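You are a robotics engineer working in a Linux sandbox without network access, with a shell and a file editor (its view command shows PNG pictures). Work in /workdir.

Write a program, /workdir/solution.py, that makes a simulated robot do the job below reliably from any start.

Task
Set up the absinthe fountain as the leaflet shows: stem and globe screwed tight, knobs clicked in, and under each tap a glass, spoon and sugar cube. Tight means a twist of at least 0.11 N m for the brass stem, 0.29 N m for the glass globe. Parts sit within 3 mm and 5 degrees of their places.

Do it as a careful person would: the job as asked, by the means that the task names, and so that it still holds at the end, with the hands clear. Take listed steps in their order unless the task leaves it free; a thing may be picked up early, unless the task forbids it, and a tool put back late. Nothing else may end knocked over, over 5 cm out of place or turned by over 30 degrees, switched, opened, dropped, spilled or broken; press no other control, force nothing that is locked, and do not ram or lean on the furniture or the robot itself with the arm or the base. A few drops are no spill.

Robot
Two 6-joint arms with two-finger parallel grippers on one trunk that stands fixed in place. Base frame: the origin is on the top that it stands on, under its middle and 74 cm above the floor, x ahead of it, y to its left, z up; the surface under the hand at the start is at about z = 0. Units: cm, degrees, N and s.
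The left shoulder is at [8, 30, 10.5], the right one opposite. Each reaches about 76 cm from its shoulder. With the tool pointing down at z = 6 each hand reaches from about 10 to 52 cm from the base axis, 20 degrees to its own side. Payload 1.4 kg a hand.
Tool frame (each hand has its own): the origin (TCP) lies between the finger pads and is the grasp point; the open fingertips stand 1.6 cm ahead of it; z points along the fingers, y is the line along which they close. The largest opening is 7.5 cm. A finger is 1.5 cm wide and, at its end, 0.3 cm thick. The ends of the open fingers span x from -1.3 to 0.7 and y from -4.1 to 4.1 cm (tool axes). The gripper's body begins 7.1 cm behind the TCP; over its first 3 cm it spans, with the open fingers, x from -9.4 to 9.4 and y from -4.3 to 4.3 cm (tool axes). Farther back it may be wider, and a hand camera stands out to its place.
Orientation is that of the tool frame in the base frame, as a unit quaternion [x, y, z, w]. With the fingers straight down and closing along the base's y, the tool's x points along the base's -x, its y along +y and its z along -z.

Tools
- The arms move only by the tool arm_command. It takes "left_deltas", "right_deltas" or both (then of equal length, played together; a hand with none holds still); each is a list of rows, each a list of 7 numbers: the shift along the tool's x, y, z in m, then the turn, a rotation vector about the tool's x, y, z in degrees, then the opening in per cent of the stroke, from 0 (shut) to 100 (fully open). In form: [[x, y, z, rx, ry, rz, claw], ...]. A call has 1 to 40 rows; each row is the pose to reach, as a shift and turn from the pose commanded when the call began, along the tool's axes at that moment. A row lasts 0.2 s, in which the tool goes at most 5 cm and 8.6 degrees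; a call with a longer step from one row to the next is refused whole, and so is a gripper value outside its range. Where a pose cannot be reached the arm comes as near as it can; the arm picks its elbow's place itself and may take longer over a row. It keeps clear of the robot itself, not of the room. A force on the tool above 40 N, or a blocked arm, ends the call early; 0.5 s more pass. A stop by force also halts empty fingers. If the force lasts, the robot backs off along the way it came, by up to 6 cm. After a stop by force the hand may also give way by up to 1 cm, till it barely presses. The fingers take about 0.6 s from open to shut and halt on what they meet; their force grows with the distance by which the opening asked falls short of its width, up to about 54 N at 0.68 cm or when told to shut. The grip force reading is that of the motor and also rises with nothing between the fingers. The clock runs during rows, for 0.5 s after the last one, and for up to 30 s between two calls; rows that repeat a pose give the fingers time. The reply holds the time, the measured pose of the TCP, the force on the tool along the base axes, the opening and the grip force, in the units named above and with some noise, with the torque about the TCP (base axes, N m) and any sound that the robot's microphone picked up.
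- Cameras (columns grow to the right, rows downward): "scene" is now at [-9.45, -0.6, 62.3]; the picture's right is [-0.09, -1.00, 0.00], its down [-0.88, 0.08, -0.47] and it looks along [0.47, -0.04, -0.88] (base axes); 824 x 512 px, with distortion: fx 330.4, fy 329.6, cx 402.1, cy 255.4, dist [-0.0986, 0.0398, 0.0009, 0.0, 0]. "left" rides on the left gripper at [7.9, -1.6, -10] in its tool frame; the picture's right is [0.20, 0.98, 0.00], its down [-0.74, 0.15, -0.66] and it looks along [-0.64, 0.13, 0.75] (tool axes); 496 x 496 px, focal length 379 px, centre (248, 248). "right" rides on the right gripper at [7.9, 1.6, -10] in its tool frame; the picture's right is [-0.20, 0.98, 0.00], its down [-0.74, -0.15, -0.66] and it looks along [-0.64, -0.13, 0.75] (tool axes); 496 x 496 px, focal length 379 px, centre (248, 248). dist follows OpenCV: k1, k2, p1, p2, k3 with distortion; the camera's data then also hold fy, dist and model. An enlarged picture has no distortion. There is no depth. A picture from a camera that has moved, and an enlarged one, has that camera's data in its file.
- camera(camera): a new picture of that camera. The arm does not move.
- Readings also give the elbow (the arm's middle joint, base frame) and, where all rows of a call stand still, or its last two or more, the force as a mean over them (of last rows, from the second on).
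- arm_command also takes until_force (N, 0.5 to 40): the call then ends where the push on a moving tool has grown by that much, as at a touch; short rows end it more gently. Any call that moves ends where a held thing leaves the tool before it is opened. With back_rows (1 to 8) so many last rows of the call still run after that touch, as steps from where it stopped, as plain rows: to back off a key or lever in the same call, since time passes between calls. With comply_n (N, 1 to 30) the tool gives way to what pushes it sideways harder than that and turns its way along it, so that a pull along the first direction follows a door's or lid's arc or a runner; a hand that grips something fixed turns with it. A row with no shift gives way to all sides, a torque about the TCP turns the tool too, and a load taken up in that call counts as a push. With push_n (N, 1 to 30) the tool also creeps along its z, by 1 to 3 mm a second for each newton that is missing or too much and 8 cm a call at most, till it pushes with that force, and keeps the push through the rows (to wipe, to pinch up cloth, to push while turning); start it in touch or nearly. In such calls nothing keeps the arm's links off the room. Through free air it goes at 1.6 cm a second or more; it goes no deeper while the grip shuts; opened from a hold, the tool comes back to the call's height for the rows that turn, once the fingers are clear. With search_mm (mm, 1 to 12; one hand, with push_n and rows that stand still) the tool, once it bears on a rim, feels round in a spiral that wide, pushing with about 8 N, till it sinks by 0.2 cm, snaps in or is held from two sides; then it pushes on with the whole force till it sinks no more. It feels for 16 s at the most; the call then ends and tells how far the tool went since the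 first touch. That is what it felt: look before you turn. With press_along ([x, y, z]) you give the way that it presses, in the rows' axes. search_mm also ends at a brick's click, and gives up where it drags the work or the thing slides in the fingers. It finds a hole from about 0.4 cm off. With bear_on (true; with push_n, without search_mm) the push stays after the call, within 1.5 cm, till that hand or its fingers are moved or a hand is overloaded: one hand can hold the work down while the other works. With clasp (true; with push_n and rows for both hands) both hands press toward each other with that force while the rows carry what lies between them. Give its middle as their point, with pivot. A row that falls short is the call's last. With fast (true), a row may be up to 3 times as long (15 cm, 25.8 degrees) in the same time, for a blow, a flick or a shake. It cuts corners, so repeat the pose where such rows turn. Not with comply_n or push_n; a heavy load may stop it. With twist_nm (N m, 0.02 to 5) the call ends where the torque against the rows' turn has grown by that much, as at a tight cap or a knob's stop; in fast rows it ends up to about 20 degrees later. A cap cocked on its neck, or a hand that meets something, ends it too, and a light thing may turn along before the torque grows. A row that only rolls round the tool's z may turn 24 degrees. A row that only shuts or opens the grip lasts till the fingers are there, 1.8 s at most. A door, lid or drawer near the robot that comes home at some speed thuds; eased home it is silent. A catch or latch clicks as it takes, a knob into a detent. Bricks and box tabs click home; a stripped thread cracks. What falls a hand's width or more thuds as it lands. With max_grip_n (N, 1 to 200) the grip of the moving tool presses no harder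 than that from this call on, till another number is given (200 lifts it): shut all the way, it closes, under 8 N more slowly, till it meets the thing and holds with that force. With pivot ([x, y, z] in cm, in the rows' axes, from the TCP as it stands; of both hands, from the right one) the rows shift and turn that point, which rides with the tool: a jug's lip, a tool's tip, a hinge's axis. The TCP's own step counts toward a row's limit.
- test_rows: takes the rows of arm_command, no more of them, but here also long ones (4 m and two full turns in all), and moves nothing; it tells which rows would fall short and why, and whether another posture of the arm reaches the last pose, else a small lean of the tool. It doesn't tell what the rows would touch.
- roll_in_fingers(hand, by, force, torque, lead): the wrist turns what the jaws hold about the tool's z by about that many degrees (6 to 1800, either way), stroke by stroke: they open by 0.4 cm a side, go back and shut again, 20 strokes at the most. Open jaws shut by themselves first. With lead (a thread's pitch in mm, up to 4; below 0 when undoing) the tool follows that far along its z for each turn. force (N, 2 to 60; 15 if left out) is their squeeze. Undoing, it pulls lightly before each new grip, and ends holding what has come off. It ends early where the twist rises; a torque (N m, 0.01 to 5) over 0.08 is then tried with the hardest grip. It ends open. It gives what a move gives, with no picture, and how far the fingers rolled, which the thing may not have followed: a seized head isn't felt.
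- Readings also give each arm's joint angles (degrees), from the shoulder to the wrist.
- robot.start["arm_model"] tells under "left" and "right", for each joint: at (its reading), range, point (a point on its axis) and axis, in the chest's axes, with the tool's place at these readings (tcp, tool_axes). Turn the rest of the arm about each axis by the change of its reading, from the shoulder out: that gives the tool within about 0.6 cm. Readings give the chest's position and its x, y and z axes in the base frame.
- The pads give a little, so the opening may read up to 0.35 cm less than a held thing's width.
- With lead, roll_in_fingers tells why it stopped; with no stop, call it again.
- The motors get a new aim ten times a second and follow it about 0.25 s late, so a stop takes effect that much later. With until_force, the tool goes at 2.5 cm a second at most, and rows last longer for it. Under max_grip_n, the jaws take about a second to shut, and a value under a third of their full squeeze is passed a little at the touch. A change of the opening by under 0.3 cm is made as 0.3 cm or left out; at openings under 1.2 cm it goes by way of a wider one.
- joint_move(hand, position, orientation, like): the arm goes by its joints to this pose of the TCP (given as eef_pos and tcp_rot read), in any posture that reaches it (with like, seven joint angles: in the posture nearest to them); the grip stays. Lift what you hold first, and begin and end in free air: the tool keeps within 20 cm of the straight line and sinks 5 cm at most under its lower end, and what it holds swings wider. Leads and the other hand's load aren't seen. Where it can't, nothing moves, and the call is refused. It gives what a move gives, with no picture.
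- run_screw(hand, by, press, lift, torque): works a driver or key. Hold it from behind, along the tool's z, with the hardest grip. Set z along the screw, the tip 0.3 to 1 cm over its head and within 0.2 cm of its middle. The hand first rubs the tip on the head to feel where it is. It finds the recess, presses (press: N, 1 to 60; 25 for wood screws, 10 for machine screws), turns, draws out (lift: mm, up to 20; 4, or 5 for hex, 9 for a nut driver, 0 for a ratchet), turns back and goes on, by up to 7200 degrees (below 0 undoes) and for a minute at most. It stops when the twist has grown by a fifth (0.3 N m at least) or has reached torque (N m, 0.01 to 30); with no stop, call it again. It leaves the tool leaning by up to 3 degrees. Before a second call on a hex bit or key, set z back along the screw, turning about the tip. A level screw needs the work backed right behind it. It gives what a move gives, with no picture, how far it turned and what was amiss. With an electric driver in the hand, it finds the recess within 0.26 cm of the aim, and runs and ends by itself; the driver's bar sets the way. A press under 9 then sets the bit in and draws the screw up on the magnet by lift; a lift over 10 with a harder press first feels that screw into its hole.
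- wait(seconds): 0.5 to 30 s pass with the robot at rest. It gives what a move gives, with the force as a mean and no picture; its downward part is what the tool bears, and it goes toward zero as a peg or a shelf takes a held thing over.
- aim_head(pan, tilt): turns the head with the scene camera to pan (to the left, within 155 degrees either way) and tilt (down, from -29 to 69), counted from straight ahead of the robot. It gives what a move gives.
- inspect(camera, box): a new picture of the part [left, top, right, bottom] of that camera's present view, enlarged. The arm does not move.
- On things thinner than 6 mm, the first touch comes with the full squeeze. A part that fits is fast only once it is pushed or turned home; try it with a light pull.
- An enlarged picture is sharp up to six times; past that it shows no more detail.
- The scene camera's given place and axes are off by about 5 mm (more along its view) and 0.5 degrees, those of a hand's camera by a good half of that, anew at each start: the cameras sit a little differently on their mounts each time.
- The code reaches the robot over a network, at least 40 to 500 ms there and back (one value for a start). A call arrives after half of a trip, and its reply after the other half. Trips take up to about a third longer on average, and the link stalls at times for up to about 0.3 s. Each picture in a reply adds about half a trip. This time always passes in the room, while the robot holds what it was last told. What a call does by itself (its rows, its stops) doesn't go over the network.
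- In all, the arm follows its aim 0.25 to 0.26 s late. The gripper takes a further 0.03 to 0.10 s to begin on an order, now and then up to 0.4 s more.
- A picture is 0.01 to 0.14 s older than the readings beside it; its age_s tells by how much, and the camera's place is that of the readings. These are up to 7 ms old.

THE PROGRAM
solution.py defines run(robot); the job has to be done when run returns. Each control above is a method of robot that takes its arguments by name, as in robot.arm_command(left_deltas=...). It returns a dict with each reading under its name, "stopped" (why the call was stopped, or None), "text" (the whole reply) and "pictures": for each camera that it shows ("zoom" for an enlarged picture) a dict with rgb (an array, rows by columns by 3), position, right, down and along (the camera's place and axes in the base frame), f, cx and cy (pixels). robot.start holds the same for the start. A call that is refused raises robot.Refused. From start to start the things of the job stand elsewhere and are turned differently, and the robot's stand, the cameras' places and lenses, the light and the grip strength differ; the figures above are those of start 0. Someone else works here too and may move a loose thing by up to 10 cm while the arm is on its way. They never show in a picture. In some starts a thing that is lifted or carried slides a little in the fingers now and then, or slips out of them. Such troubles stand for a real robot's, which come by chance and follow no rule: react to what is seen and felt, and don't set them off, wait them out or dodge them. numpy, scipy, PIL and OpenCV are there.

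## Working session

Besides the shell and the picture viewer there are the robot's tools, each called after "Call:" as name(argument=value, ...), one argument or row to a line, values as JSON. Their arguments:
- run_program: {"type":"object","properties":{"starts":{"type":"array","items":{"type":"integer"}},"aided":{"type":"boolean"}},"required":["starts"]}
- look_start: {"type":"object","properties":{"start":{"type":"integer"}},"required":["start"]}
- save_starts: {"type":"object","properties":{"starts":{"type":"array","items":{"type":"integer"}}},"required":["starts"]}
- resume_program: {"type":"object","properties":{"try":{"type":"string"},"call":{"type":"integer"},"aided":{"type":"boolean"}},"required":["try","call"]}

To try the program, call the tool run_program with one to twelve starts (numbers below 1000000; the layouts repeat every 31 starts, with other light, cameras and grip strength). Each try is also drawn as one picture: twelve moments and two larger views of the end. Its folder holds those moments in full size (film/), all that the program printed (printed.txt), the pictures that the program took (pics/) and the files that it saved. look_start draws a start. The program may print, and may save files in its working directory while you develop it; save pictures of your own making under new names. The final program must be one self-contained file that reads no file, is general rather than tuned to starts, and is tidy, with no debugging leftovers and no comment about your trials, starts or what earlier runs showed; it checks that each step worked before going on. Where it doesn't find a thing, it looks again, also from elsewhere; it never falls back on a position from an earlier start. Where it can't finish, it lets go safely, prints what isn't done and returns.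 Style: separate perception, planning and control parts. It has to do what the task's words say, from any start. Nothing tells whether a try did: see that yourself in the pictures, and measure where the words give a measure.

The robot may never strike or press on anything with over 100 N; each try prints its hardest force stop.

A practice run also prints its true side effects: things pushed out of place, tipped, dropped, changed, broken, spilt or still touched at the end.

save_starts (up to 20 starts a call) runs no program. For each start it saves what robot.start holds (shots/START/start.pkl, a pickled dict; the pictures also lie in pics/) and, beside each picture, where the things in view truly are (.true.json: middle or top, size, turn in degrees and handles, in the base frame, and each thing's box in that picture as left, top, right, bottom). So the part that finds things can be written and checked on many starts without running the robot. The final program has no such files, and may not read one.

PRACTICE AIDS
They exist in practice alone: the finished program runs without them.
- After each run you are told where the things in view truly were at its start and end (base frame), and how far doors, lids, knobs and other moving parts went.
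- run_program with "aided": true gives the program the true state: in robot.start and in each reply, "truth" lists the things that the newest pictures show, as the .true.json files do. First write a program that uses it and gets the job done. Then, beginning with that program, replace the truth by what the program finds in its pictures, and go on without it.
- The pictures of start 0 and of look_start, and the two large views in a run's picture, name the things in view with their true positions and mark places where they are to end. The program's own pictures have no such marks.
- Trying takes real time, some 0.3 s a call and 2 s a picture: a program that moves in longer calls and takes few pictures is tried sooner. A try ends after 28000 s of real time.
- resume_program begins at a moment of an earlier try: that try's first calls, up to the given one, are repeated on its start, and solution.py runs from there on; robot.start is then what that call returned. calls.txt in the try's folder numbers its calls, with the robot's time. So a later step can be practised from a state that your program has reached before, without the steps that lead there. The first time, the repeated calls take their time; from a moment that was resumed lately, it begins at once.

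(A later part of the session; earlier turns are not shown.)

```bash
cd /workdir; cat src/60_job.py; cat exp/hj.py
```

```text
# ------------------------------------------------------------------------------------------------
# The job
# ------------------------------------------------------------------------------------------------

PATIENCE = 16   # setbacks at one place before giving up; half as many once its part is in it
STAGINGS = 4    # rounds of moving parts to where they can be reached


class Job:
    """Follows the leaflet, checks each step, and goes back to whatever is not right."""

    def __init__(self, robot):
        self.rig = Rig(robot)
        self.scout = Scout(self.rig)
        self.base, self.things = self.scout.base, self.scout.things
        self.planner = Planner(self.rig.arms, self.things, self.rig.head_pose[:3, 3])
        self.hands = Hands(self.rig, self.planner, self.scout)
        self.places, self.last_seen = leaflet_places(), {}
        self.stagings, self.snaps_before = STAGINGS, {}

    def run(self):
        """A part that is in its place but cannot be put quite right does not hold up the later steps."""
        setbacks, misfits = collections.Counter(), collections.Counter()
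        while True:
            place = next((place for place in self.places
                          if not place.done and not (place.thing and misfits[place] >= PATIENCE / 2)), None)
            if setbacks[place] >= PATIENCE:
                break
            try:
                self.find_all(place)
                if place:
                    self.fill(place)
                elif self.finish():
                    break
            except Setback as setback:
                print(f"Setback: {setback}")
                setbacks[place] += 1
                misfits[place] += bool(place and place.thing)
                self.recover(setback, setbacks[place] % 2 == 0)
        self.wind_up()

    # Finding

    def find_all(self, place):
        """Makes sure that the parts are known, at least those for this place."""
        if self.base not in self.things:
            self.scout.find_base()
            for sight in self.scout.survey():
                self.scout.gather(sight, LEAST)
            self.last_seen = dict.fromkeys(self.scout.missing(), self.base.position)
            if not self.last_seen:
                self.planner.mark_out()
        self.follow_base()
        if any(arm.held for arm in self.rig.arms):
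            return
        if self.last_seen or (place and place.kind in self.scout.missing()):
            self.look_again()
        if place and not place.thing and not self.loose(place.kind):
            raise Setback(f"no {place.kind} was found")

    def clear_view(self):
        for arm in self.rig.arms:
            self.hands.rise(arm, 8 * (norm(arm.q - PARKED) > 8))
            self.hands.park(arm)

    def follow_base(self):
        """Finds the base again if it is lost."""
        if "base" in self.last_seen:
            if not self.scout.follow_base(14):
                self.clear_view()
                if not self.scout.follow_base(30):
                    raise Setback("the base was not found")
            del self.last_seen["base"]

    def look_again(self):
        """Looks for missing parts near where they were, and then farther afield.

        A tall one may stand close by a hand, so the hands are first taken away.
        """
        scout, places = self.scout, self.last_seen
        tall = any(kind in TALL for kind in scout.missing())
        if not tall:
            self.search_near(places)
        if scout.missing():
            self.clear_view()
            self.planner.fences += [STANDING] * tall
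            self.search_near(places)
            self.search_afield(list(places.values()))
        self.planner.mark_out()
        self.last_seen = {}
        scout.fruitless = scout.fruitless + 1 if scout.missing() else 0
        if scout.fruitless:
            scout.phantoms.clear()
        self.hands.vouched = {thing for kind, spot in places.items() for thing in scout.all(kind)
                              if norm(thing.middle - spot) < 0.8}

    def search_near(self, places):
        for kind, spot in places.items():
            if kind in self.scout.missing():
                self.rig.face(spot)
                self.search(self.scout.head_sight(self.rig.pan), around(spot, 15))

    def search_afield(self, spots):
        """Looks all round with the head, then from above with the hands, beginning at some spots."""
        scout, hands = self.scout, self.hands
        for sight in scout.survey() if scout.missing() else ():
            self.search(sight, REACH)
        spots = [spot * [1, 1, 0] for spot in spots]
        spots += list(scout.blind_spots(spots[0] if spots else self.base.position)[:14])
        for spot in itertools.takewhile(lambda _: scout.missing(), spots):
            arm, postures = self.planner.vantage(spot)
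            for posture in far_apart(postures, scout.fruitless % 4 + 1)[-1:]:
                hands.bring_out(arm)
                hands.travel(arm, posture, opening=OPENING)
                self.search(scout.hand_sight(arm), around(spot, 22))

    def search(self, sight, area):
        """Takes in the missing parts that a sight shows, lying any way, if a close look bears them out."""
        scout, known = self.scout, list(self.things)
        scout.gather(sight, scout.missing(), area, True)
        for thing in [thing for thing in self.things if thing not in known and thing.kind in PARTS]:
            if self.hands.measure(thing) < 0.4 - 0.05 * scout.fruitless:
                scout.strike_off(thing)

    def loose(self, kind):
        return [thing for thing in self.scout.all(kind) if all(place.thing is not thing for place in self.places)]

    def guides(self, place):
        """What the cameras go by near a place: the base, the stem and what the part rests on."""
        near = dict.fromkeys([self.places[0], place.under])
        return [self.base] + [other.thing for other in near if other and other is not place and other.thing]

    # The steps

    def fill(self, place):
        """Does what is still to do at a place, or at a like one that is better done first."""
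        arm = None
        if place.thing is None:
            free = [other for other in self.places if other.kind == place.kind and other.thing is None]
            held = [arm.held for arm in self.rig.arms if arm.held]
            if held and held[0].kind != place.kind:
                return self.put_aside(held[0])
            if not held and self.move_base():
                return
            if self.stagings and not held:
                self.stage()
            _, thing, place, *_ = rehearse(self.planner, self.base, held or self.loose(place.kind), free)
            self.snaps_before[place] = self.rig.snaps
            arm = self.insert(thing, place)
        elif place.kind not in (*SCREWED, "knob"):
            arm = self.adjust(place)
        if place.kind in SCREWED:
            arm = self.hands.screw(place.thing, SCREWED[place.kind], self.guides(place))
            place.seat(place.thing, self.base)
        elif place.kind == "knob":
            if self.rig.snaps == self.snaps_before[place]:
                arm = self.hands.click(place.thing, self.guides(place))
            if self.rig.snaps == self.snaps_before[place]:
                raise Setback("the knob has not clicked")
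            place.seat(place.thing, self.base)
        place.done = True
        for each in self.rig.arms:
            each.snags, each.mishaps = [], []
        self.review(arm)
        if place.done and FREEDOM[place.kind] is ON_LEVEL:   # the head measures these best, with the arm away
            self.hands.park(arm)
            self.review()
        if not place.done:
            raise Setback(f"the {place.kind} is not quite in its place")

    def move_base(self):
        """Whether the base had been put where the arms cannot finish, and was dragged from there by the stem."""
        planner, stem = self.planner, self.places[0]
        if not stem.done or workable(planner.imagine(caution=-0.5), self.base.pose, self.places):
            return False
        way = way_into_reach(planner, self.base, stem.thing, self.places)
        if way:
            stem.done = False
            self.hands.drag(stem.thing, *way)
            self.forget(self.base)
        return bool(way)

    def stage(self):
        """Moves the parts that would be out of reach when their turn comes."""
        while self.stagings:
            self.stagings -= 1
            free = [place for place in self.places if place.thing is None]
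            things = [thing for kind in PARTS for thing in self.loose(kind)]
            moves = 0
            for thing, spots in hemmed_in(self.planner, self.base, things, free):
                if self.planner.route(thing, spots):
                    self.hands.set_down(*self.hands.bring(thing, spots))
                    moves += 1
            self.stagings *= moves > 0

    def insert(self, thing, place):
        """Brings a part to its place and leaves it there, not yet turned or pushed home."""
        hands, guides = self.hands, self.guides(place)
        arm, goal = hands.bring(thing, place.goal(self.base))
        if place.kind in SCREWED:
            hands.line_up(arm, goal, 1.15, guides)
            hands.feel_in(arm, goal, 0.75, 0.25)
        elif place.kind == "crossarm":
            hands.line_up(arm, goal, 4.5, guides)
            hands.lower(arm, goal, 3.3)
            hands.feel_in(arm, goal, 3.0, 0.15)
        elif place.kind == "knob":
            hands.pin_in(arm, goal, guides)
        else:
            hands.line_up(arm, goal, 1.1 if place.kind == "lid" else 0.7, guides)
            hands.lower(arm, goal, 0.03 if place.kind == "glass" else 0.1)
        try:
            hands.let_go(arm)
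        finally:
            if not arm.held:
                place.seat(thing, self.base, 0.15 * (place.kind in (*SCREWED, "knob")))
        return arm

    def adjust(self, place):
        """Puts right a part that is nearly in its place. Swinging the crossarm may loosen the globe."""
        hands, thing, guides = self.hands, place.thing, self.guides(place)
        knobs = [other.thing for other in self.places if other.kind == "knob" and other.done]
        if place.kind == "crossarm" and knobs:
            for other in self.places:
                other.done &= other.kind != "globe"
            return hands.swing(thing, knobs, guides + [thing])
        hold, goal = hands.hold_on([thing])[1], place.goal(self.base)
        goal = goal.only(np.argmin([gap(thing.pose, pose)[1] for pose in goal.poses]))
        try:
            hands.take(thing, hold, 0.6, guides)
            hands.set_down(hold.arm, goal, guides, 0.1)
        finally:
            if hold.arm.held:
                place.thing = None
            elif thing.frame.parent is None:
                place.seat(thing, self.base)
        return hold.arm

    def put_aside(self, thing):
        stops = self.planner.stops(thing, Goal(thing.pose))[0][:100]
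        self.hands.set_down(*self.hands.bring(thing, Goal(stops[:, None] @ TURNS[thing.kind])))

    # Checking

    def review(self, arm=None):
        """Measures the base and the parts on it anew, and notes which are not in their places."""
        rig, base = self.rig, self.base
        filled = [place for place in self.places if place.thing]
        parts = [place.thing for place in filled]
        rig.face(base.position)
        frame = rig.head_frame()
        views = [rig.head_view(frame, np.vstack([thing.corners() for thing in [base] + parts]))]
        views += [rig.hand_view(arm)] if arm else []
        if Trace(views[0], base, self.things).visible > 0.45:
            stand(base, base.pose, 0.3, 2)
        for place in filled:
            place.thing.frame.reset(spread=scatter(FREEDOM[place.kind]) / 6)
        self.hands.look(arm or rig.arms[0], [base] + parts, views)
        self.scout.fix_base()
        self.hands.confirm(base, views)
        doubtful = []
        for place in filled:
            frame = place.thing.frame
            before = frame.pose, frame.covariance
            borne, seen = revise(views, place.thing, self.things, scatter(FREEDOM[place.kind]))
            if (borne < 0.35 and seen > 0.6) or not place.is_right(base, self.places):
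                doubtful.append(place)
                frame.reset(*before)
        for place in doubtful:
            self.examine(place)

    def examine(self, place):
        """Settles by a close look whether a part is in its place."""
        thing, spread = place.thing, scatter(FREEDOM[place.kind])
        others = [self.base] + [other.thing for other in self.places if other.thing and other is not place]
        views = self.hands.close_views(thing, others)
        thing.frame.reset(spread=spread / 3)
        Fit([(view, part) for part in others + [thing] for view in views], self.things)
        borne, seen = revise(views, thing, self.things, spread)
        if borne < 0.3 and seen > 0.6:
            self.forget(thing)
        place.done = place.done and place.is_right(self.base, self.places)

    def finish(self):
        """Whether a last look, with the hands out of the way, finds nothing new to put right."""
        done = [place for place in self.places if place.done]
        for arm in self.rig.arms:
            self.hands.park(arm)
        self.review()
        return all(place.done for place in done)

    # Setbacks

    def recover(self, setback, afresh):
        """Gets the hands clear after a setback, forgets what is not where it was, and looks for harm done.

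        To begin afresh, what is held is put down.
        """
        hands, lost = self.hands, setback.thing if isinstance(setback, Lost) else None
        doubtful = [place for place in self.places if lost and place.thing is lost]
        jolted = self.scout.fruitless or any(arm.snags or arm.held for arm in self.rig.arms)
        try:
            for arm in self.rig.arms:
                arm.mishaps.append(arm.q)
                if arm.held and (arm.held is lost or arm.width < arm.grip.width / 2):
                    lost, arm.held = arm.held, None
                    doubtful = [place for place in self.places if place.thing is None and place.kind == lost.kind
                                and norm(self.base.pose @ place.pose[:, 3] - lost.pose[:, 3]) < 1.5]
                    for place in doubtful:
                        place.seat(lost, self.base)
            if lost in self.things and not doubtful:
                self.forget(lost)
            for arm in self.rig.arms:
                self.rig.relax(arm)
                if arm.engaged and not arm.held:
                    hands.let_go(arm)
                elif arm.held or (arm.snags and norm(arm.q - PARKED) > 8):
                    hands.rise(arm, 3)
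            self.follow_base()
            for arm in self.rig.arms:
                if arm.held:
                    hands.look_in_hand(arm)
                    if afresh or doubtful:
                        self.put_aside(arm.held)
            for place in doubtful:
                self.examine(place)
            if jolted and self.base in self.things and not any(arm.held for arm in self.rig.arms):
                self.review()
        except Setback as further:
            print(f"Setback: {further}")

    def forget(self, thing):
        self.stagings = STAGINGS
        self.last_seen[thing.kind] = thing.middle
        if thing is not self.base:
            self.scout.strike_off(thing)
        for place in self.places:
            if place.thing is thing:
                place.thing, place.done = None, False

    def wind_up(self):
        """Lets go safely, takes the hands away and says what is not done."""
        for arm in self.rig.arms:
            with contextlib.suppress(Setback):
                if arm.held:
                    self.put_aside(arm.held)
            with contextlib.suppress(Setback):
                if arm.held:
                    self.hands.abandon(arm)
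                elif arm.engaged:
                    self.hands.let_go(arm)
            with contextlib.suppress(Setback):
                self.hands.park(arm)
        undone = [place.kind for place in self.places if not place.done]
        print("Not done: " + ", ".join(undone) if undone else "The fountain is set up.")


def run(robot):
    job = Job(robot)
    job.rig.park_both()
    job.run()

# ---- development harness ----
import pickle,os,time,sys,traceback,types
np.set_printoptions(precision=2,suppress=True,linewidth=200)
KIND={'marble base':'base','brass stem':'stem','brass crossarm':'crossarm','green tap knob':'knob','absinthe glass':'glass','glass globe':'globe','brass lid':'lid','slotted spoon':'spoon','sugar cube':'cube'}
def log(*a,**k): print(f'[{SPY.n}]',*a,file=open('log.txt','a'),**k)
def say(*a): print(f'[{SPY.n}]',*a); log(*a)
class Spy:
    def __init__(s,robot): s.r=robot; s.start=robot.start; s.Refused=robot.Refused; s.n=0; s.truth=[]; s.last=robot.start; s.head=[]; s.base=None
    def __getattr__(s,name):
        if name.startswith('__'): raise AttributeError(name)
        def f(**k):
            s.n+=1; r=getattr(s.r,name)(**k); s.last=r
            if r.get('truth'):
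                s.truth=r['truth']
                if k.get('camera')=='scene': s.head=r['truth']
                s.base=next((np.array(t['centre']) for t in s.truth if 'marble' in t['name']),s.base)
            if r.get('stopped'): log('stopped:',r['stopped'])
            x=[l for l in r.get('text','').split('\n') if l and not l.startswith(('left_','right_','left joints','right joints','stops so','chest','head','time','stopped'))]
            if x and name=='arm_command': log('NOTE',x)
            return r
        return f
def draw(view,things,others=()):
    im=view.rgb.copy()
    for th in things:
        t=Trace(view,th,list(others)+list(things),300)
        if len(t):
            for p,r in zip(view.project(t.points())[0]-.5,t.rim): cv2.circle(im,(int(p[0]*16),int(p[1]*16)),11,(0,255,255) if r else (255,0,255),-1,cv2.LINE_AA,4)
    return im
_Fit=Fit; SPY=None; JOB=None; NSET=0
class Fit(_Fit):
    quiet=False
    def __init__(s,pairs,others=(),*a,**k):
        before={id(t):t.pose for _,t in pairs}; t0=time.process_time()
        super().__init__(pairs,others,*a,**k)
        if SPY is None or Fit.quiet or not pairs: return
        views=list({id(v):v for v,_ in pairs}.values()); os.makedirs('fits',exist_ok=True)
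        if not os.path.exists(f'fits/{SPY.n:04d}.jpg'):
            ims=[draw(v,[t for w,t in pairs if w is v],s.others) for v in views[:3]]; h=max(i.shape[0] for i in ims)
            cv2.imwrite(f'fits/{SPY.n:04d}.jpg',np.hstack([np.pad(i,((0,h-i.shape[0]),(0,0),(0,0))) for i in ims])[...,::-1],[1,80])
        things=list({id(t):t for _,t in pairs}.values())
        log(f'   fit {time.process_time()-t0:.1f}s',*[f"{t.kind} {'/'.join('%.2f'%s.support(t,v) for v in views)} mv {gap(before[id(t)],t.pose)[0]:.2f},{gap(before[id(t)],t.pose)[1]:.1f};" for t in things],*[f'tool {to_twist(inverse(a.frame.expected)@a.frame.pose)*[1,1,1,57,57,57]}' for a in JOB.rig.arms if a.frame in s.frames])
_agreement=agreement
def agreement(views,thing,others):
    r=_agreement(views,thing,others); log(f'      agree {thing.kind} {r[0]:.2f} seen {r[1]:.2f}'); return r
_revise=revise
def revise(views,thing,others,spread):
    p0=thing.pose; tr=truth_of(thing)
    if tr is not None and thing in others:
        os.makedirs('smp',exist_ok=True); keep=[(v.rgb,v._blurred,v._slopes) for v in views]
        for v in views: v.rgb,v._blurred,v._slopes=cv2.imencode('.jpg',v.rgb,[1,96,cv2.IMWRITE_JPEG_SAMPLING_FACTOR,cv2.IMWRITE_JPEG_SAMPLING_FACTOR_444])[1],{},{}
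        class P(pickle.Pickler):
            def persistent_id(s,o): return next((k for k,v in SHAPES.items() if v is o),None) if isinstance(o,Shape) else None
        P(open(f'smp/{SPY.n:04d}_{others.index(thing):02d}_{thing.kind}.pkl','wb')).dump((views,thing,others,spread,tr,held(thing)))
        for v,k in zip(views,keep): v.rgb,v._blurred,v._slopes=k
    was,Fit.quiet=Fit.quiet,True; r=_revise(views,thing,others,spread); Fit.quiet=was; g=gap(p0,thing.pose)
    if held(thing) or g[0]>0 or r[0]<0.5: log(f'    revise {thing.kind} {r[0]:.2f} seen {r[1]:.2f}',f'MOVED {g[0]:.2f},{g[1]:.1f}' if g[0]>0 else '',f'est-true {thing.middle-tr}' if tr is not None else '',*[f'w {a.width}' for a in JOB.rig.arms if a.held is thing])
    return r
def held(thing): return any(a.held is thing for a in JOB.rig.arms)
def truth_of(thing):
    c=[np.array(t['centre']) for t in SPY.truth+SPY.head if KIND.get(t['name'])==thing.kind and norm(t['centre']-thing.middle)<2.5]
    if not c or SPY.base is None: return None
    return c[0]+(JOB.base.position-SPY.base)*[1,1,0]
def wrap_method(cls,name,before=None,after=None):
    old=getattr(cls,name)
    def f(s,*a,**k):
        if before: before(s,*a,**k)
        r=old(s,*a,**k)
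        if after: after(s,r,*a,**k)
        return r
    setattr(cls,name,f)
def brief(x):
    if isinstance(x,Thing): return f'{x.kind}{x.middle.round(1)}'
    if isinstance(x,Arm): return x.name
    if isinstance(x,Hold): return f'{x.arm.name} tilt {180-lean(x.grasp):.0f} at {x.grasp[:3,3].round(1)}'
    if isinstance(x,(int,float)): return f'{x:.2f}'
    if isinstance(x,Goal): return f'goal{x.pose[:3,3].round(1)}'
    return ''
for _n in 'measure abandon close_views calibrate reach take carry line_up lower pin_in feel_in let_go set_down swing click screw tighten park rise'.split():
    wrap_method(Hands,_n,lambda s,*a,_n=_n,**k: log(_n,*map(brief,a)))
def _ease(s,r,arm,q,*a,**k): log('      ease F',r.get(arm.name+'_mean force',r[arm.name+'_contact_force']),'M',r[arm.name+'_torque'],'tcp',arm.present()[:3,3],'yaw %.1f'%heading(arm.present()[:3,1]))
wrap_method(Rig,'ease',None,_ease)
def _q(s,*a,**k): Fit.quiet=True
def _ex(s,r,thing,known,any_way): Fit.quiet=False; log(f'   cand {thing.kind} {r:.2f}',thing.middle.round(1))
wrap_method(Sight,'examine',_q,_ex)
def save(name):
    os.makedirs('ck',exist_ok=True); r=JOB.rig.robot; JOB.rig.robot=None; pickle.dump((SPY.n,JOB),open(f'ck/{name}.pkl','wb')); JOB.rig.robot=r
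def _start(s,place): save(f'{SPY.n:04d}'); log('== PLACE',place and place.kind,f'cpu {time.process_time():.0f}')
wrap_method(Job,'find_all',_start)
wrap_method(Job,'look_again',lambda s: say('look again',s.scout.missing()),lambda s,r: say('still missing',s.scout.missing()))
def true_errors():
    b=[t for t in SPY.head if 'marble' in t['name']]
    if not b: return {}
    b=b[0]; yaw=b['yaw']+180*round(wrap(heading(JOB.base.pose[:3,0])-b['yaw'])/180); B=shift(*b['centre'][:2],0)@rot_z(yaw); out={}
    for p in JOB.places:
        want=apply(p.pose,SHAPES[p.kind].bounds.mean(0)*[0,1,1]); c=[(norm(apply(inverse(B),t['centre'])-want),i,t) for i,t in enumerate(SPY.head) if KIND.get(t['name'])==p.kind]
        if p.thing and c:
            t=min(c)[2]; out[p]=f"{(apply(inverse(B),t['centre'])-want).round(2)}"+(f"{wrap(t['yaw']-yaw,90):.1f}" if len(TURNS[p.kind])<5 else '')+f"t{t['tilt']:.0f}"
    return out
def _rev(s,r,arm=None):
    tr=true_errors(); L=[]
    for p in s.places:
        if p.thing:
            c,P=p.carrier(s.base); m=SHAPES[p.kind].bounds.mean(0); d=apply(inverse(s.base.pose),apply(p.thing.pose,m))-apply(p.pose,m)
            L.append(f"{p.kind}{'' if p.done else '!'} {d.round(2)}{p.error(s.base)[1]:.1f}"+(f' TRUE {tr[p]}' if p in tr else ''))
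    log('REVIEW',*L,sep='\n        ')
wrap_method(Job,'review',None,_rev)
wrap_method(Job,'examine',lambda s,p: say('examine',p.kind),lambda s,r,p: say('  ->',p.done,p.thing and np.round(p.error(s.base),2),true_errors().get(p)))
wrap_method(Hands,'shut_on',None,lambda s,r,t,h: log('   width',h.arm.width))
wrap_method(Job,'fill',None,lambda s,r,p: print(f'{p.kind}@{SPY.n}',end=' '))
def _rec(s,e,*a):
    global NSET; NSET+=1
    if NSET>9: raise RuntimeError('too many setbacks')
    tb=e.__traceback__; w=[]
    while tb: w+=[tb.tb_frame.f_code.co_name]*(tb.tb_frame.f_code.co_name!='f'); tb=tb.tb_next
    say('  ^ at','>'.join(w[1:])); log('SETBACK',e); save(f'{SPY.n:04d}x')
wrap_method(Job,'recover',_rec)
_m=types.ModuleType('sol'); sys.modules['sol']=_m
for _n,_v in list(globals().items()):
    if isinstance(_v,type) and _v.__module__==__name__: _v.__module__='sol'; setattr(_m,_v.__name__,_v)
def run(robot):
    global SPY,JOB
    SPY=Spy(robot); t0=time.time()
    try:
        if robot.start['time_s']>0:
            SPY.n,JOB=pickle.load(open('/workdir/runs/'+open('/workdir/resume.txt').read().strip(),'rb')); JOB.rig.robot=SPY; JOB.rig._note(robot.start)
        else:
            JOB=Job(SPY); JOB.rig.park_both()
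        JOB.run()
    except Exception as e:
        print('CRASH',''.join(traceback.format_exc().splitlines(True)[-7:])); log(traceback.format_exc()); save('crash')
    print(f'\nEND calls {SPY.n} real {time.time()-t0:.0f}s cpu {time.process_time():.0f}s sim {SPY.last.get("time_s")}')
_rows0=Rig.rows
def _rows(s,arm,postures,openings=None,touching=False,**k):
    free=arm.aim is None and not touching; q0=arm.q; r=_rows0(s,arm,postures,openings,touching,**k)
    if free:
        pickle.dump((SPY.n,arm.name,arm.held and arm.held.kind,arm.held and apply(arm.held.frame.pose,arm.held.shape.bounds.mean(0)),q0,np.array(postures),arm.q,r[arm.name+'_contact_force']),open('moves.pkl','ab'))
        off=arm.present()[:3,3]-arm.tool(postures[-1])[:3,3]
        if norm(off)>1: log('      OFF',off,'dq',(arm.q-postures[-1]).round(1),arm.held and arm.held.kind)
    return r
Rig.rows=_rows
```

```bash
cd /workdir; cat src/55_hands.py
```

```text
# ------------------------------------------------------------------------------------------------
# Control: looking, taking, carrying and letting go
# ------------------------------------------------------------------------------------------------

FINGER_PLAY = 0.09   # both fingers together may stand this far to one side


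def slip(arm, down, across, turn):
    """Covariance of the held thing's pose if it may have slid between the pads, down and across, and turned."""
    up, skew = arm.present()[2, :3], turn * (0.04 if arm.grip.flat else 0.3)
    pads = inverse(arm.held.frame.pose) @ rot_y(math.degrees(math.atan2(up[0], up[2])))
    return scatter((across, FINGER_PLAY, down, skew, turn, skew), pads)


def far_apart(postures, count):
    """Some of the postures: a middling one, then each as far from those before as can be."""
    chosen = []
    for _ in range(min(count, len(postures))):
        apart = [norm(postures - q) for q in chosen] or [-norm(postures - postures.mean(0))]
        chosen.append(postures[np.min(apart, 0).argmax()])
    return chosen


class Hands:
    """Moves things about, steered by the cameras."""

    def __init__(self, rig, planner, scout):
        self.rig, self.planner, self.scout = rig, planner, scout
        self.things, self.base = scout.things, scout.base
        self.calibrated, self.vouched = set(), set()   # arms; things that were found again in the same place

    # Looking

    def views(self, arm, points):
        """New views of some points: the head's, enlarged round them, and the hand's."""
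        rig = self.rig
        rig.face(points.mean(0))
        views = [rig.head_view(rig.head_frame(), points), rig.hand_view(arm)]
        return [view for view in views if view]

    def look(self, arm, wanted, views):
        """Fits the wanted things, and with them the hand's true pose, to the views."""
        arm.loosen()
        arm.lens.reset(spread=(0.02, 0.05))
        fit = best_fit(views, wanted, self.things)
        arm.learn()
        arm.lens.reset(arm.lens.expected)
        for frame in fit.frames:
            if any(thing.frame.rides_on(frame) for thing in wanted) and frame is not arm.frame:
                frame.reset(spread=frame.posterior + 0.002 * frame.covariance)
        return fit

    def calibrate(self, arm):
        """Finds the hand camera's place from the fingers, and the arm's errors from views of a landmark."""
        landmark, q = self.planner.landmark(arm)
        if landmark.frame.parent is None and landmark is not self.base:
            stand(landmark, landmark.pose, 0.3, 3)
        fingers, misses = [], 0
        for posture in far_apart(q, 5):
            self.travel(arm, posture, opening=OPENING)
            arm.lens.reset(arm.lens.pose, (0.3, 0.25))
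            view = self.rig.hand_view(arm)
            view.blockers = [arm.palm]
            if Fit([(view, arm.fingers())]).traces:
                fingers.append(to_twist(inverse(arm.mount) @ arm.lens.pose))
            arm.lens.reset(arm.mount @ from_twist(np.median(fingers or [np.zeros(6)], 0)))
            view.blockers += [arm.fingers()] + self.rig.other(arm).body()
            fit = self.look(arm, [landmark], [view] if landmark is self.base else self.views(arm, landmark.corners()))
            misses += not fit.traces
            if misses == 2:
                raise Lost(landmark)
        self.calibrated.add(arm)

    def look_in_hand(self, arm, guides=(), points=None):
        """Finds how the held thing sits in the fingers, among the things that guide it.

        The hand's view alone first tells whether it has slid; for the clear globe one view is too little.
        """
        thing, frame = arm.held, arm.held.frame
        if arm.width < arm.grip.width / 2:
            raise Lost(thing)
        views = self.views(arm, thing.corners() if points is None else points)
        settling, sliding = slip(arm, 0.08, 0.04, 1.2), slip(arm, 0.3, 0.15, 5)
        frame.reset(arm.seat[0], arm.seat[1] + settling)
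        if thing.kind != "globe" and (Fit([(views[-1], thing)], self.things).support(thing) < 0.55
                                      or gap(frame.pose, arm.seat[0])[0] > 0.3):
            fitted = frame.pose
            revise(views[-1:], thing, self.things, sliding)
            if frame.pose is not fitted or gap(frame.pose, arm.seat[0])[0] > 0.3:
                arm.seat = frame.pose, sliding / 2
        frame.reset(arm.seat[0], arm.seat[1] + settling)
        self.look(arm, [*guides, thing], views)
        for guide in guides:
            self.confirm(guide, views, 0.4 if guide is self.base else 0.25)
        fitted = frame.pose
        borne, seen = revise(views, thing, self.things, sliding)
        if frame.pose is not fitted or not guides:
            arm.seat = frame.pose, frame.covariance
        if borne < 0.3 and seen > 1:
            raise Setback(f"the {thing.kind} is not seen in the hand")

    def measure(self, thing):
        """Measures a thing on the table from two sides. Returns how well the hand's views bear it out."""
        arm, postures = self.planner.vantage(thing.middle, thing)
        self.bring_out(arm)
        stand(thing, thing.pose, 2, 8)
        by_head, by_hand = [], []
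        for posture in far_apart(postures[:15], 2):
            self.travel(arm, posture, opening=OPENING)
            *by_head, view = self.views(arm, thing.corners())
            self.look(arm, [thing], by_head + [view])
            by_hand.append(view.detach())
        if thing.kind == "globe":
            turn_over(by_hand + by_head, thing, self.things)
        revise(by_hand + by_head, thing, self.things, askew(thing))
        borne, seen = agreement(by_hand, thing, self.things)
        return borne if seen > 0.3 else 1

    def close_views(self, thing, guides):
        """Enlarged views of a part on the fountain from two sides, by a hand's camera."""
        arm, postures = self.planner.vantage(thing.middle, thing)
        self.bring_out(arm)
        views = []
        for posture in far_apart(postures, 2):
            self.travel(arm, posture, opening=OPENING)
            self.look(arm, guides, [self.rig.hand_view(arm)])
            views += [view.detach() for view in [self.rig.hand_view(arm, thing.corners(), 4)] if view]
        return views

    def footing(self, pose):
        """The base as a guide, for a pose over it."""
        return [self.base] if self.base.holds(pose[:3, 3] * [1, 1, 0] + UP) else []

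    def confirm(self, thing, views, least=0.4):
        """Makes sure that views which take in a thing show it where it is thought to be."""
        borne, seen = agreement(views, thing, self.things)
        if seen > 0.25 and borne < least:
            raise Lost(thing)

    # Moving

    def travel(self, arm, goal, level=False, opening=None, pace=1.0):
        """Goes to a posture by a clear way; `level` keeps the held thing upright where it can."""
        load = upright = None
        widths = np.linspace(arm.width, arm.width if opening is None else opening, 3)
        if arm.held:
            load = apply(arm.held.frame.pose, arm.held.shape.skin)
            upright = arm.held.frame.pose[:3, 2] if level else None
        search = functools.partial(self.planner.space(arm, arm.held, False).path, arm.q, goal, widths, load)
        legs = search(upright) or (search() if level else None)
        if legs is None:
            arm.snags.append(goal)
            raise Setback(f"the {arm.name} arm has no clear way")
        self.rig.follow(arm, legs, pace, 3, opening)

    def park(self, arm):
        if norm(arm.q - PARKED) > 8:
            self.travel(arm, PARKED)

    def bring_out(self, arm):
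        """Makes an arm ready to work."""
        self.park(self.rig.other(arm))
        if arm not in self.calibrated:
            self.calibrate(arm)

    def rise(self, arm, height):
        """Lifts the hand straight up by this much, or as far as that leads into the clear."""
        q = arm.solve(shift(0, 0, np.arange(0, height + 0.1, 0.5)) @ arm.present())
        load = arm.held and apply(arm.held.frame.pose, arm.held.shape.skin)
        gaps = self.planner.space(arm, arm.held, False).clearance(q, arm.width, load)
        free = np.append(gaps >= min(gaps[0] - 0.3, 1), False).argmin()
        if free > 1 and arm.room(q[1]) > 0:
            self.rig.follow(arm, [q[:free]], 0.3)

    def reach(self, thing, hold, guides=()):
        """Brings the open fingers round a thing."""
        arm, grip, grasp = hold
        self.travel(arm, arm.solve(thing.pose @ grasp @ shift(0, 0, -grip.back)), opening=grip.opening)
        arm.grip = grip
        views = self.views(arm, thing.corners())
        if guides:
            self.look(arm, [*guides, thing], views)
            self.confirm(self.base, views)
            self.confirm(thing, views, 0.3)
        else:
            stand(thing, thing.pose, 0.4, 5)
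            if self.look(arm, [thing], views).support(thing) < 0.5 and thing not in self.vouched:
                raise Lost(thing)
            self.vouched.discard(thing)
        self.rig.glide(arm, thing.pose @ grasp @ shift(0, 0, -grip.back / 2))
        arm.engaged = True
        self.rig.glide(arm, thing.pose @ grasp, 0.25, 0.1)
        if grip.press:
            self.rig.glide(arm, thing.pose @ grasp @ shift(0, 0, grip.press), 0.15)

    def shut_on(self, thing, hold):
        arm, grip, _ = hold
        self.rig.grip(arm, 0, grip.force)
        if not -0.6 < arm.width - grip.width < 0.42:
            raise Lost(thing)

    def take(self, thing, hold, lift=LIFT + 0.4, guides=()):
        """Takes a thing and lifts it."""
        arm = hold.arm
        self.reach(thing, hold, guides)
        self.shut_on(thing, hold)
        arm.held, arm.source = thing, thing.pose
        skew = 0 if hold.grip.flat else 1
        miss = to_twist(inverse(arm.present()) @ thing.pose @ hold.grasp) * [1, 0, 1, skew, 1, skew]
        thing.frame.parent = arm.frame
        thing.frame.reset(from_twist(miss) @ inverse(hold.grasp))
        arm.seat = thing.frame.pose, slip(arm, 0.13, 0.13, 1.5 if thing.kind == "globe" else 3)
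        self.rig.glide(arm, shift(0, 0, lift) @ arm.present(), within=0.4)
        self.look_in_hand(arm)

    def carry(self, arm, goal):
        """Carries the held thing to above the handiest of a goal's poses, and returns that one."""
        thing = arm.held
        grasp = inverse(thing.frame.pose)
        costs = self.planner.goal_costs(self.planner.space(arm, thing), arm.grip, goal, grasp[None], True)[0]
        if np.isinf(costs).all():
            raise Setback(f"the {thing.kind} cannot be put in place as it is held")
        goal = goal.only(costs.argmin())
        level = thing.kind in ("glass", "globe") and lean(thing.pose) < 20
        self.travel(arm, arm.solve(shift(0, 0, goal.lift) @ goal.pose @ grasp), level, pace=0.7)
        return goal

    def line_up(self, arm, goal, height, guides, within=0.08):
        """Brings the held thing to this height straight above its goal, as the cameras show it."""
        thing = arm.held
        for attempt in range(8):
            points = np.vstack([thing.corners(), apply(goal.pose, thing.shape.corners)])
            self.look_in_hand(arm, guides, points)
            aim = shift(0, 0, height) @ goal.pose
            miss = norm((thing.position - aim[:3, 3]) * [1, 1, 0.3])
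            if miss < within * (1 + attempt / 5) and gap(thing.pose, aim)[1] < 1.2 + attempt / 8:
                return
            self.rig.glide(arm, aim @ inverse(thing.frame.pose), 0.25, 0.06)
        raise Setback(f"the {thing.kind} could not be lined up")

    def lower(self, arm, goal, height):
        self.rig.glide(arm, shift(0, 0, height) @ goal.pose @ inverse(arm.held.frame.pose), 0.15, 0.08)

    def height_over(self, arm, goal):
        return arm.held.position[2] - goal.pose[2, 3]

    def feel_in(self, arm, goal, rim, enough):
        """Lowers the held thing into a close fit, circling under a light push wherever it catches."""
        seat = goal.pose @ inverse(arm.held.frame.pose)
        self.rig.glide(arm, shift(0, 0, rim - 0.15) @ seat, 0.15)
        angles, radius, lead = np.linspace(0, 4 * np.pi, 17)[1:], 0.1, 0
        while radius < 0.6:
            before = self.height_over(arm, goal)
            if before < enough:
                return self.rig.relax(arm)
            radii = radius * np.minimum(np.minimum(angles, angles[-1] - angles) / 2, 1)
            heights = np.maximum(before - lead * angles / angles[-1], 0)
            postures = arm.solve(shift(radii * np.cos(angles), radii * np.sin(angles), heights) @ seat)
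            self.rig.rows(arm, arm.pressing(postures, arm.held.position, 2), touching=True)
            sunk = before - self.height_over(arm, goal)
            radius, lead = (0.06, min(2 * sunk, 0.6)) if sunk > 0.07 else (radius + 0.12, 0)
            if sunk > 0.07 and before - sunk < rim - 0.25:
                seat = shift(0, 0, sunk - before) @ arm.present()
        raise Setback(f"the {arm.held.kind} did not go in")

    def pin_in(self, arm, goal, guides):
        """Lowers a knob's pin into its socket.

        A camera judges depth least well, so where the pin lands on the rim it is tried nearer and farther.
        """
        for offset in (0, -0.22, 0.22, -0.4, 0.4):
            goal.base.frame.reset(spread=FREEDOM["crossarm"])
            self.line_up(arm, goal, 1.7, guides, 0.05)
            sight = unit((arm.held.position - arm.lens.world[:3, 3]) * [1, 1, 0])
            aim = Goal(shift(*offset * sight) @ goal.pose)
            for height in (1.7, 1.2, 0.7, 0.2)[offset == 0:]:
                self.lower(arm, aim, height)
            if self.height_over(arm, goal) < 0.45:
                return
            self.rig.glide(arm, shift(0, 0, 1.3) @ arm.present(), 0.25, 0.15)
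        raise Setback("the knob did not go in")

    def let_go(self, arm, pose=None):
        """Opens the fingers and draws the hand back. What it held is taken to rest at `pose`."""
        if arm.held:
            stand(arm.held, arm.held.pose if pose is None else pose, 0.25, 4)
        opening = min(OPENING, max(arm.grip.opening, arm.width + 0.8 * (arm.opening == 0)))
        self.rig.rows(arm, [self.rig.aim(arm)] * 3, np.linspace(arm.width, opening, 4)[1:])
        arm.held = None
        q = arm.solve(arm.present() @ shift(0, 0, -np.linspace(0, arm.grip.back + 0.3, 10)))
        self.rig.follow(arm, [q[:max(2, np.append(arm.room(q) > -1, False).argmin())]], 0.3)
        arm.engaged = False

    def abandon(self, arm):
        """Lowers the held thing onto whatever is under it, and lets go."""
        q = arm.solve(shift(0, 0, -np.arange(0, 40, 0.3)) @ arm.present())
        load = apply(arm.held.frame.pose, arm.held.shape.skin)
        free = np.append(self.planner.space(arm, arm.held, False).clearance(q, arm.width, load) > 0.1, False).argmin()
        if free > 1:
            self.rig.follow(arm, [q[:free]], 0.3)
        self.let_go(arm)

    def set_down(self, arm, goal, guides=(), height=0.03):
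        """Lowers the held thing onto its goal and lets go."""
        self.line_up(arm, goal, 0.7, guides, 0.08 if guides else 0.4)
        self.lower(arm, goal, height)
        self.let_go(arm, goal.pose)

    def bring(self, thing, goal):
        """Carries a thing to above its goal, setting it down and taking it anew where that is needed."""
        for _ in range(12):
            arm = next((arm for arm in self.rig.arms if arm.held is thing), None)
            if arm is None:
                self.scout.keep_watch()
            route = self.planner.route(thing, goal) or self.planner.imagine(caution=-1).route(thing, goal)
            if route is None:
                break
            if arm:
                where = self.carry(arm, route.first_stop)
                if route.first_stop is goal:
                    return arm, where
                self.set_down(arm, where, self.footing(where.pose))
                arm.mishaps.append(arm.q)
            else:
                ready = route.hold.arm in self.calibrated
                self.bring_out(route.hold.arm)
                if ready:
                    self.take(thing, route.hold, guides=self.footing(thing.pose))
        raise Setback(f"no way was found to bring the {thing.kind} to its place")

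    def hold_on(self, things):
        """The handiest hold on one of some things that stay about where they are, its arm made ready."""
        options = [(*self.planner.hold(thing, GRIPS[thing.kind][0]), thing) for thing in things]
        _, hold, thing = min(options, key=lambda option: option[0])
        if hold is None:
            raise Setback(f"the {thing.kind} cannot be reached")
        self.bring_out(hold.arm)
        return thing, hold

    def swing(self, crossarm, knobs, guides):
        """Takes the crossarm by a knob and swings it in line with the base."""
        knob, hold = self.hold_on(knobs)
        arm, base = hold.arm, self.base
        crossarm.frame.reset(spread=FREEDOM["crossarm"])
        self.reach(knob, hold, guides)
        self.rig.grip(arm, 0, 15)
        for _ in range(5):
            crossarm.frame.reset(spread=scatter((0.02, 0.02, 0.02, 0.1, 0.1, 1)))
            self.look(arm, guides, self.views(arm, crossarm.corners()))
            back = rot_z(-heading(crossarm.frame.pose[:3, 0]))
            if gap(back, np.eye(4))[1] < 0.4:
                break
            self.rig.glide(arm, base.pose @ back @ inverse(base.pose) @ arm.present(), 0.15, 0.05)
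            crossarm.frame.reset(back @ crossarm.frame.pose, FREEDOM["crossarm"])
        self.let_go(arm)
        return arm

    def drag(self, stem, hold, move):
        """Drags the base over the table by its stem, held low so that it does not tip."""
        rig, arm = self.rig, hold.arm
        self.bring_out(arm)
        self.reach(stem, hold, [self.base])
        self.shut_on(stem, hold)
        start = arm.present()
        target = move @ start
        for _ in range(12):
            if norm((target - arm.present())[:2, 3]) > 0.4:
                lag = arm.solve(target) - arm.q
                rig.ease(arm, rig.aim(arm) + lag * min(0.7, 2 / gap(arm.present(), target)[0]), 0.5)
        rig.relax(arm)
        stand(self.base, shift(*(arm.present() - start)[:2, 3], 0) @ self.base.pose, 0.01, 0.03)
        self.let_go(arm)

    def click(self, knob, guides):
        """Pushes a knob home, harder and harder till it snaps."""
        hold = self.planner.push(knob)
        if hold is None:
            raise Setback("the knob cannot be pushed")
        rig, arm, hover = self.rig, hold.arm, HOVER * (hold.grip is PUSH)
        self.bring_out(arm)
        self.reach(knob, hold, guides)
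        touch = shift(0, 0, -hover) @ knob.pose @ hold.grasp
        if hover:
            rig.glide(arm, touch, 0.15)
        else:
            self.shut_on(knob, hold)
        q, snaps = arm.solve(touch), rig.snaps
        for force in range(8, 37, 4):
            if rig.snaps == snaps:
                rig.ease(arm, arm.pressing(q, knob.position, force))
        rig.ease(arm, q)
        if hover:
            rig.glide(arm, shift(0, 0, 2 * hover) @ touch, 0.15)
        self.let_go(arm)
        return arm

    def screw(self, thing, torque, guides):
        """Turns a part down its thread stroke by stroke, till it holds against this torque."""
        hold, span = self.planner.stroke(thing)
        if hold is None:
            raise Setback(f"the {thing.kind} cannot be turned")
        rig, arm = self.rig, hold.arm
        self.bring_out(arm)
        self.reach(thing, hold, guides)
        stroke = arm.solve(thing.pose @ rot_z(-np.linspace(0, span, span // 5 + 1)) @ hold.grasp)
        seated = False
        for _ in range(5 * 360 // span):
            self.shut_on(thing, hold)
            if not seated:
                seated = rig.rows(arm, list(stroke[1:]), touching=True, twist_nm=0.08)["stopped"]
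            elif self.tighten(thing, hold, span, torque):
                self.let_go(arm)
                return arm
            else:
                seated = False
            back = stroke[norm(stroke - arm.q).argmin()::-1]
            rig.grip(arm, hold.grip.opening)
            rig.rows(arm, [*back, back[-1], back[-1]], touching=True)
        raise Setback(f"the {thing.kind} did not come tight")

    def tighten(self, thing, hold, span, torque):
        """Twists a gripped part harder and harder, without pushing it aside, till the wrist reads this torque."""
        arm, _, grasp = hold
        axis, readings = apply(thing.pose, grasp[2, 3] * UP), [0]
        for twist in np.arange(0.3, 3.5, 0.1):
            angle = -heading((inverse(thing.pose) @ arm.present() @ inverse(grasp))[:3, 0])
            q = arm.solve(thing.pose @ rot_z(-angle) @ grasp)
            if angle > span or min(readings[-2:]) >= torque:
                break
            readings.append(self.rig.ease(arm, arm.pressing(q, axis, 5, twist))[arm.name + "_torque"][2])
        self.rig.ease(arm, arm.pressing(q, axis, 0, 0.2))
        return min(readings[-2:]) >= torque
```

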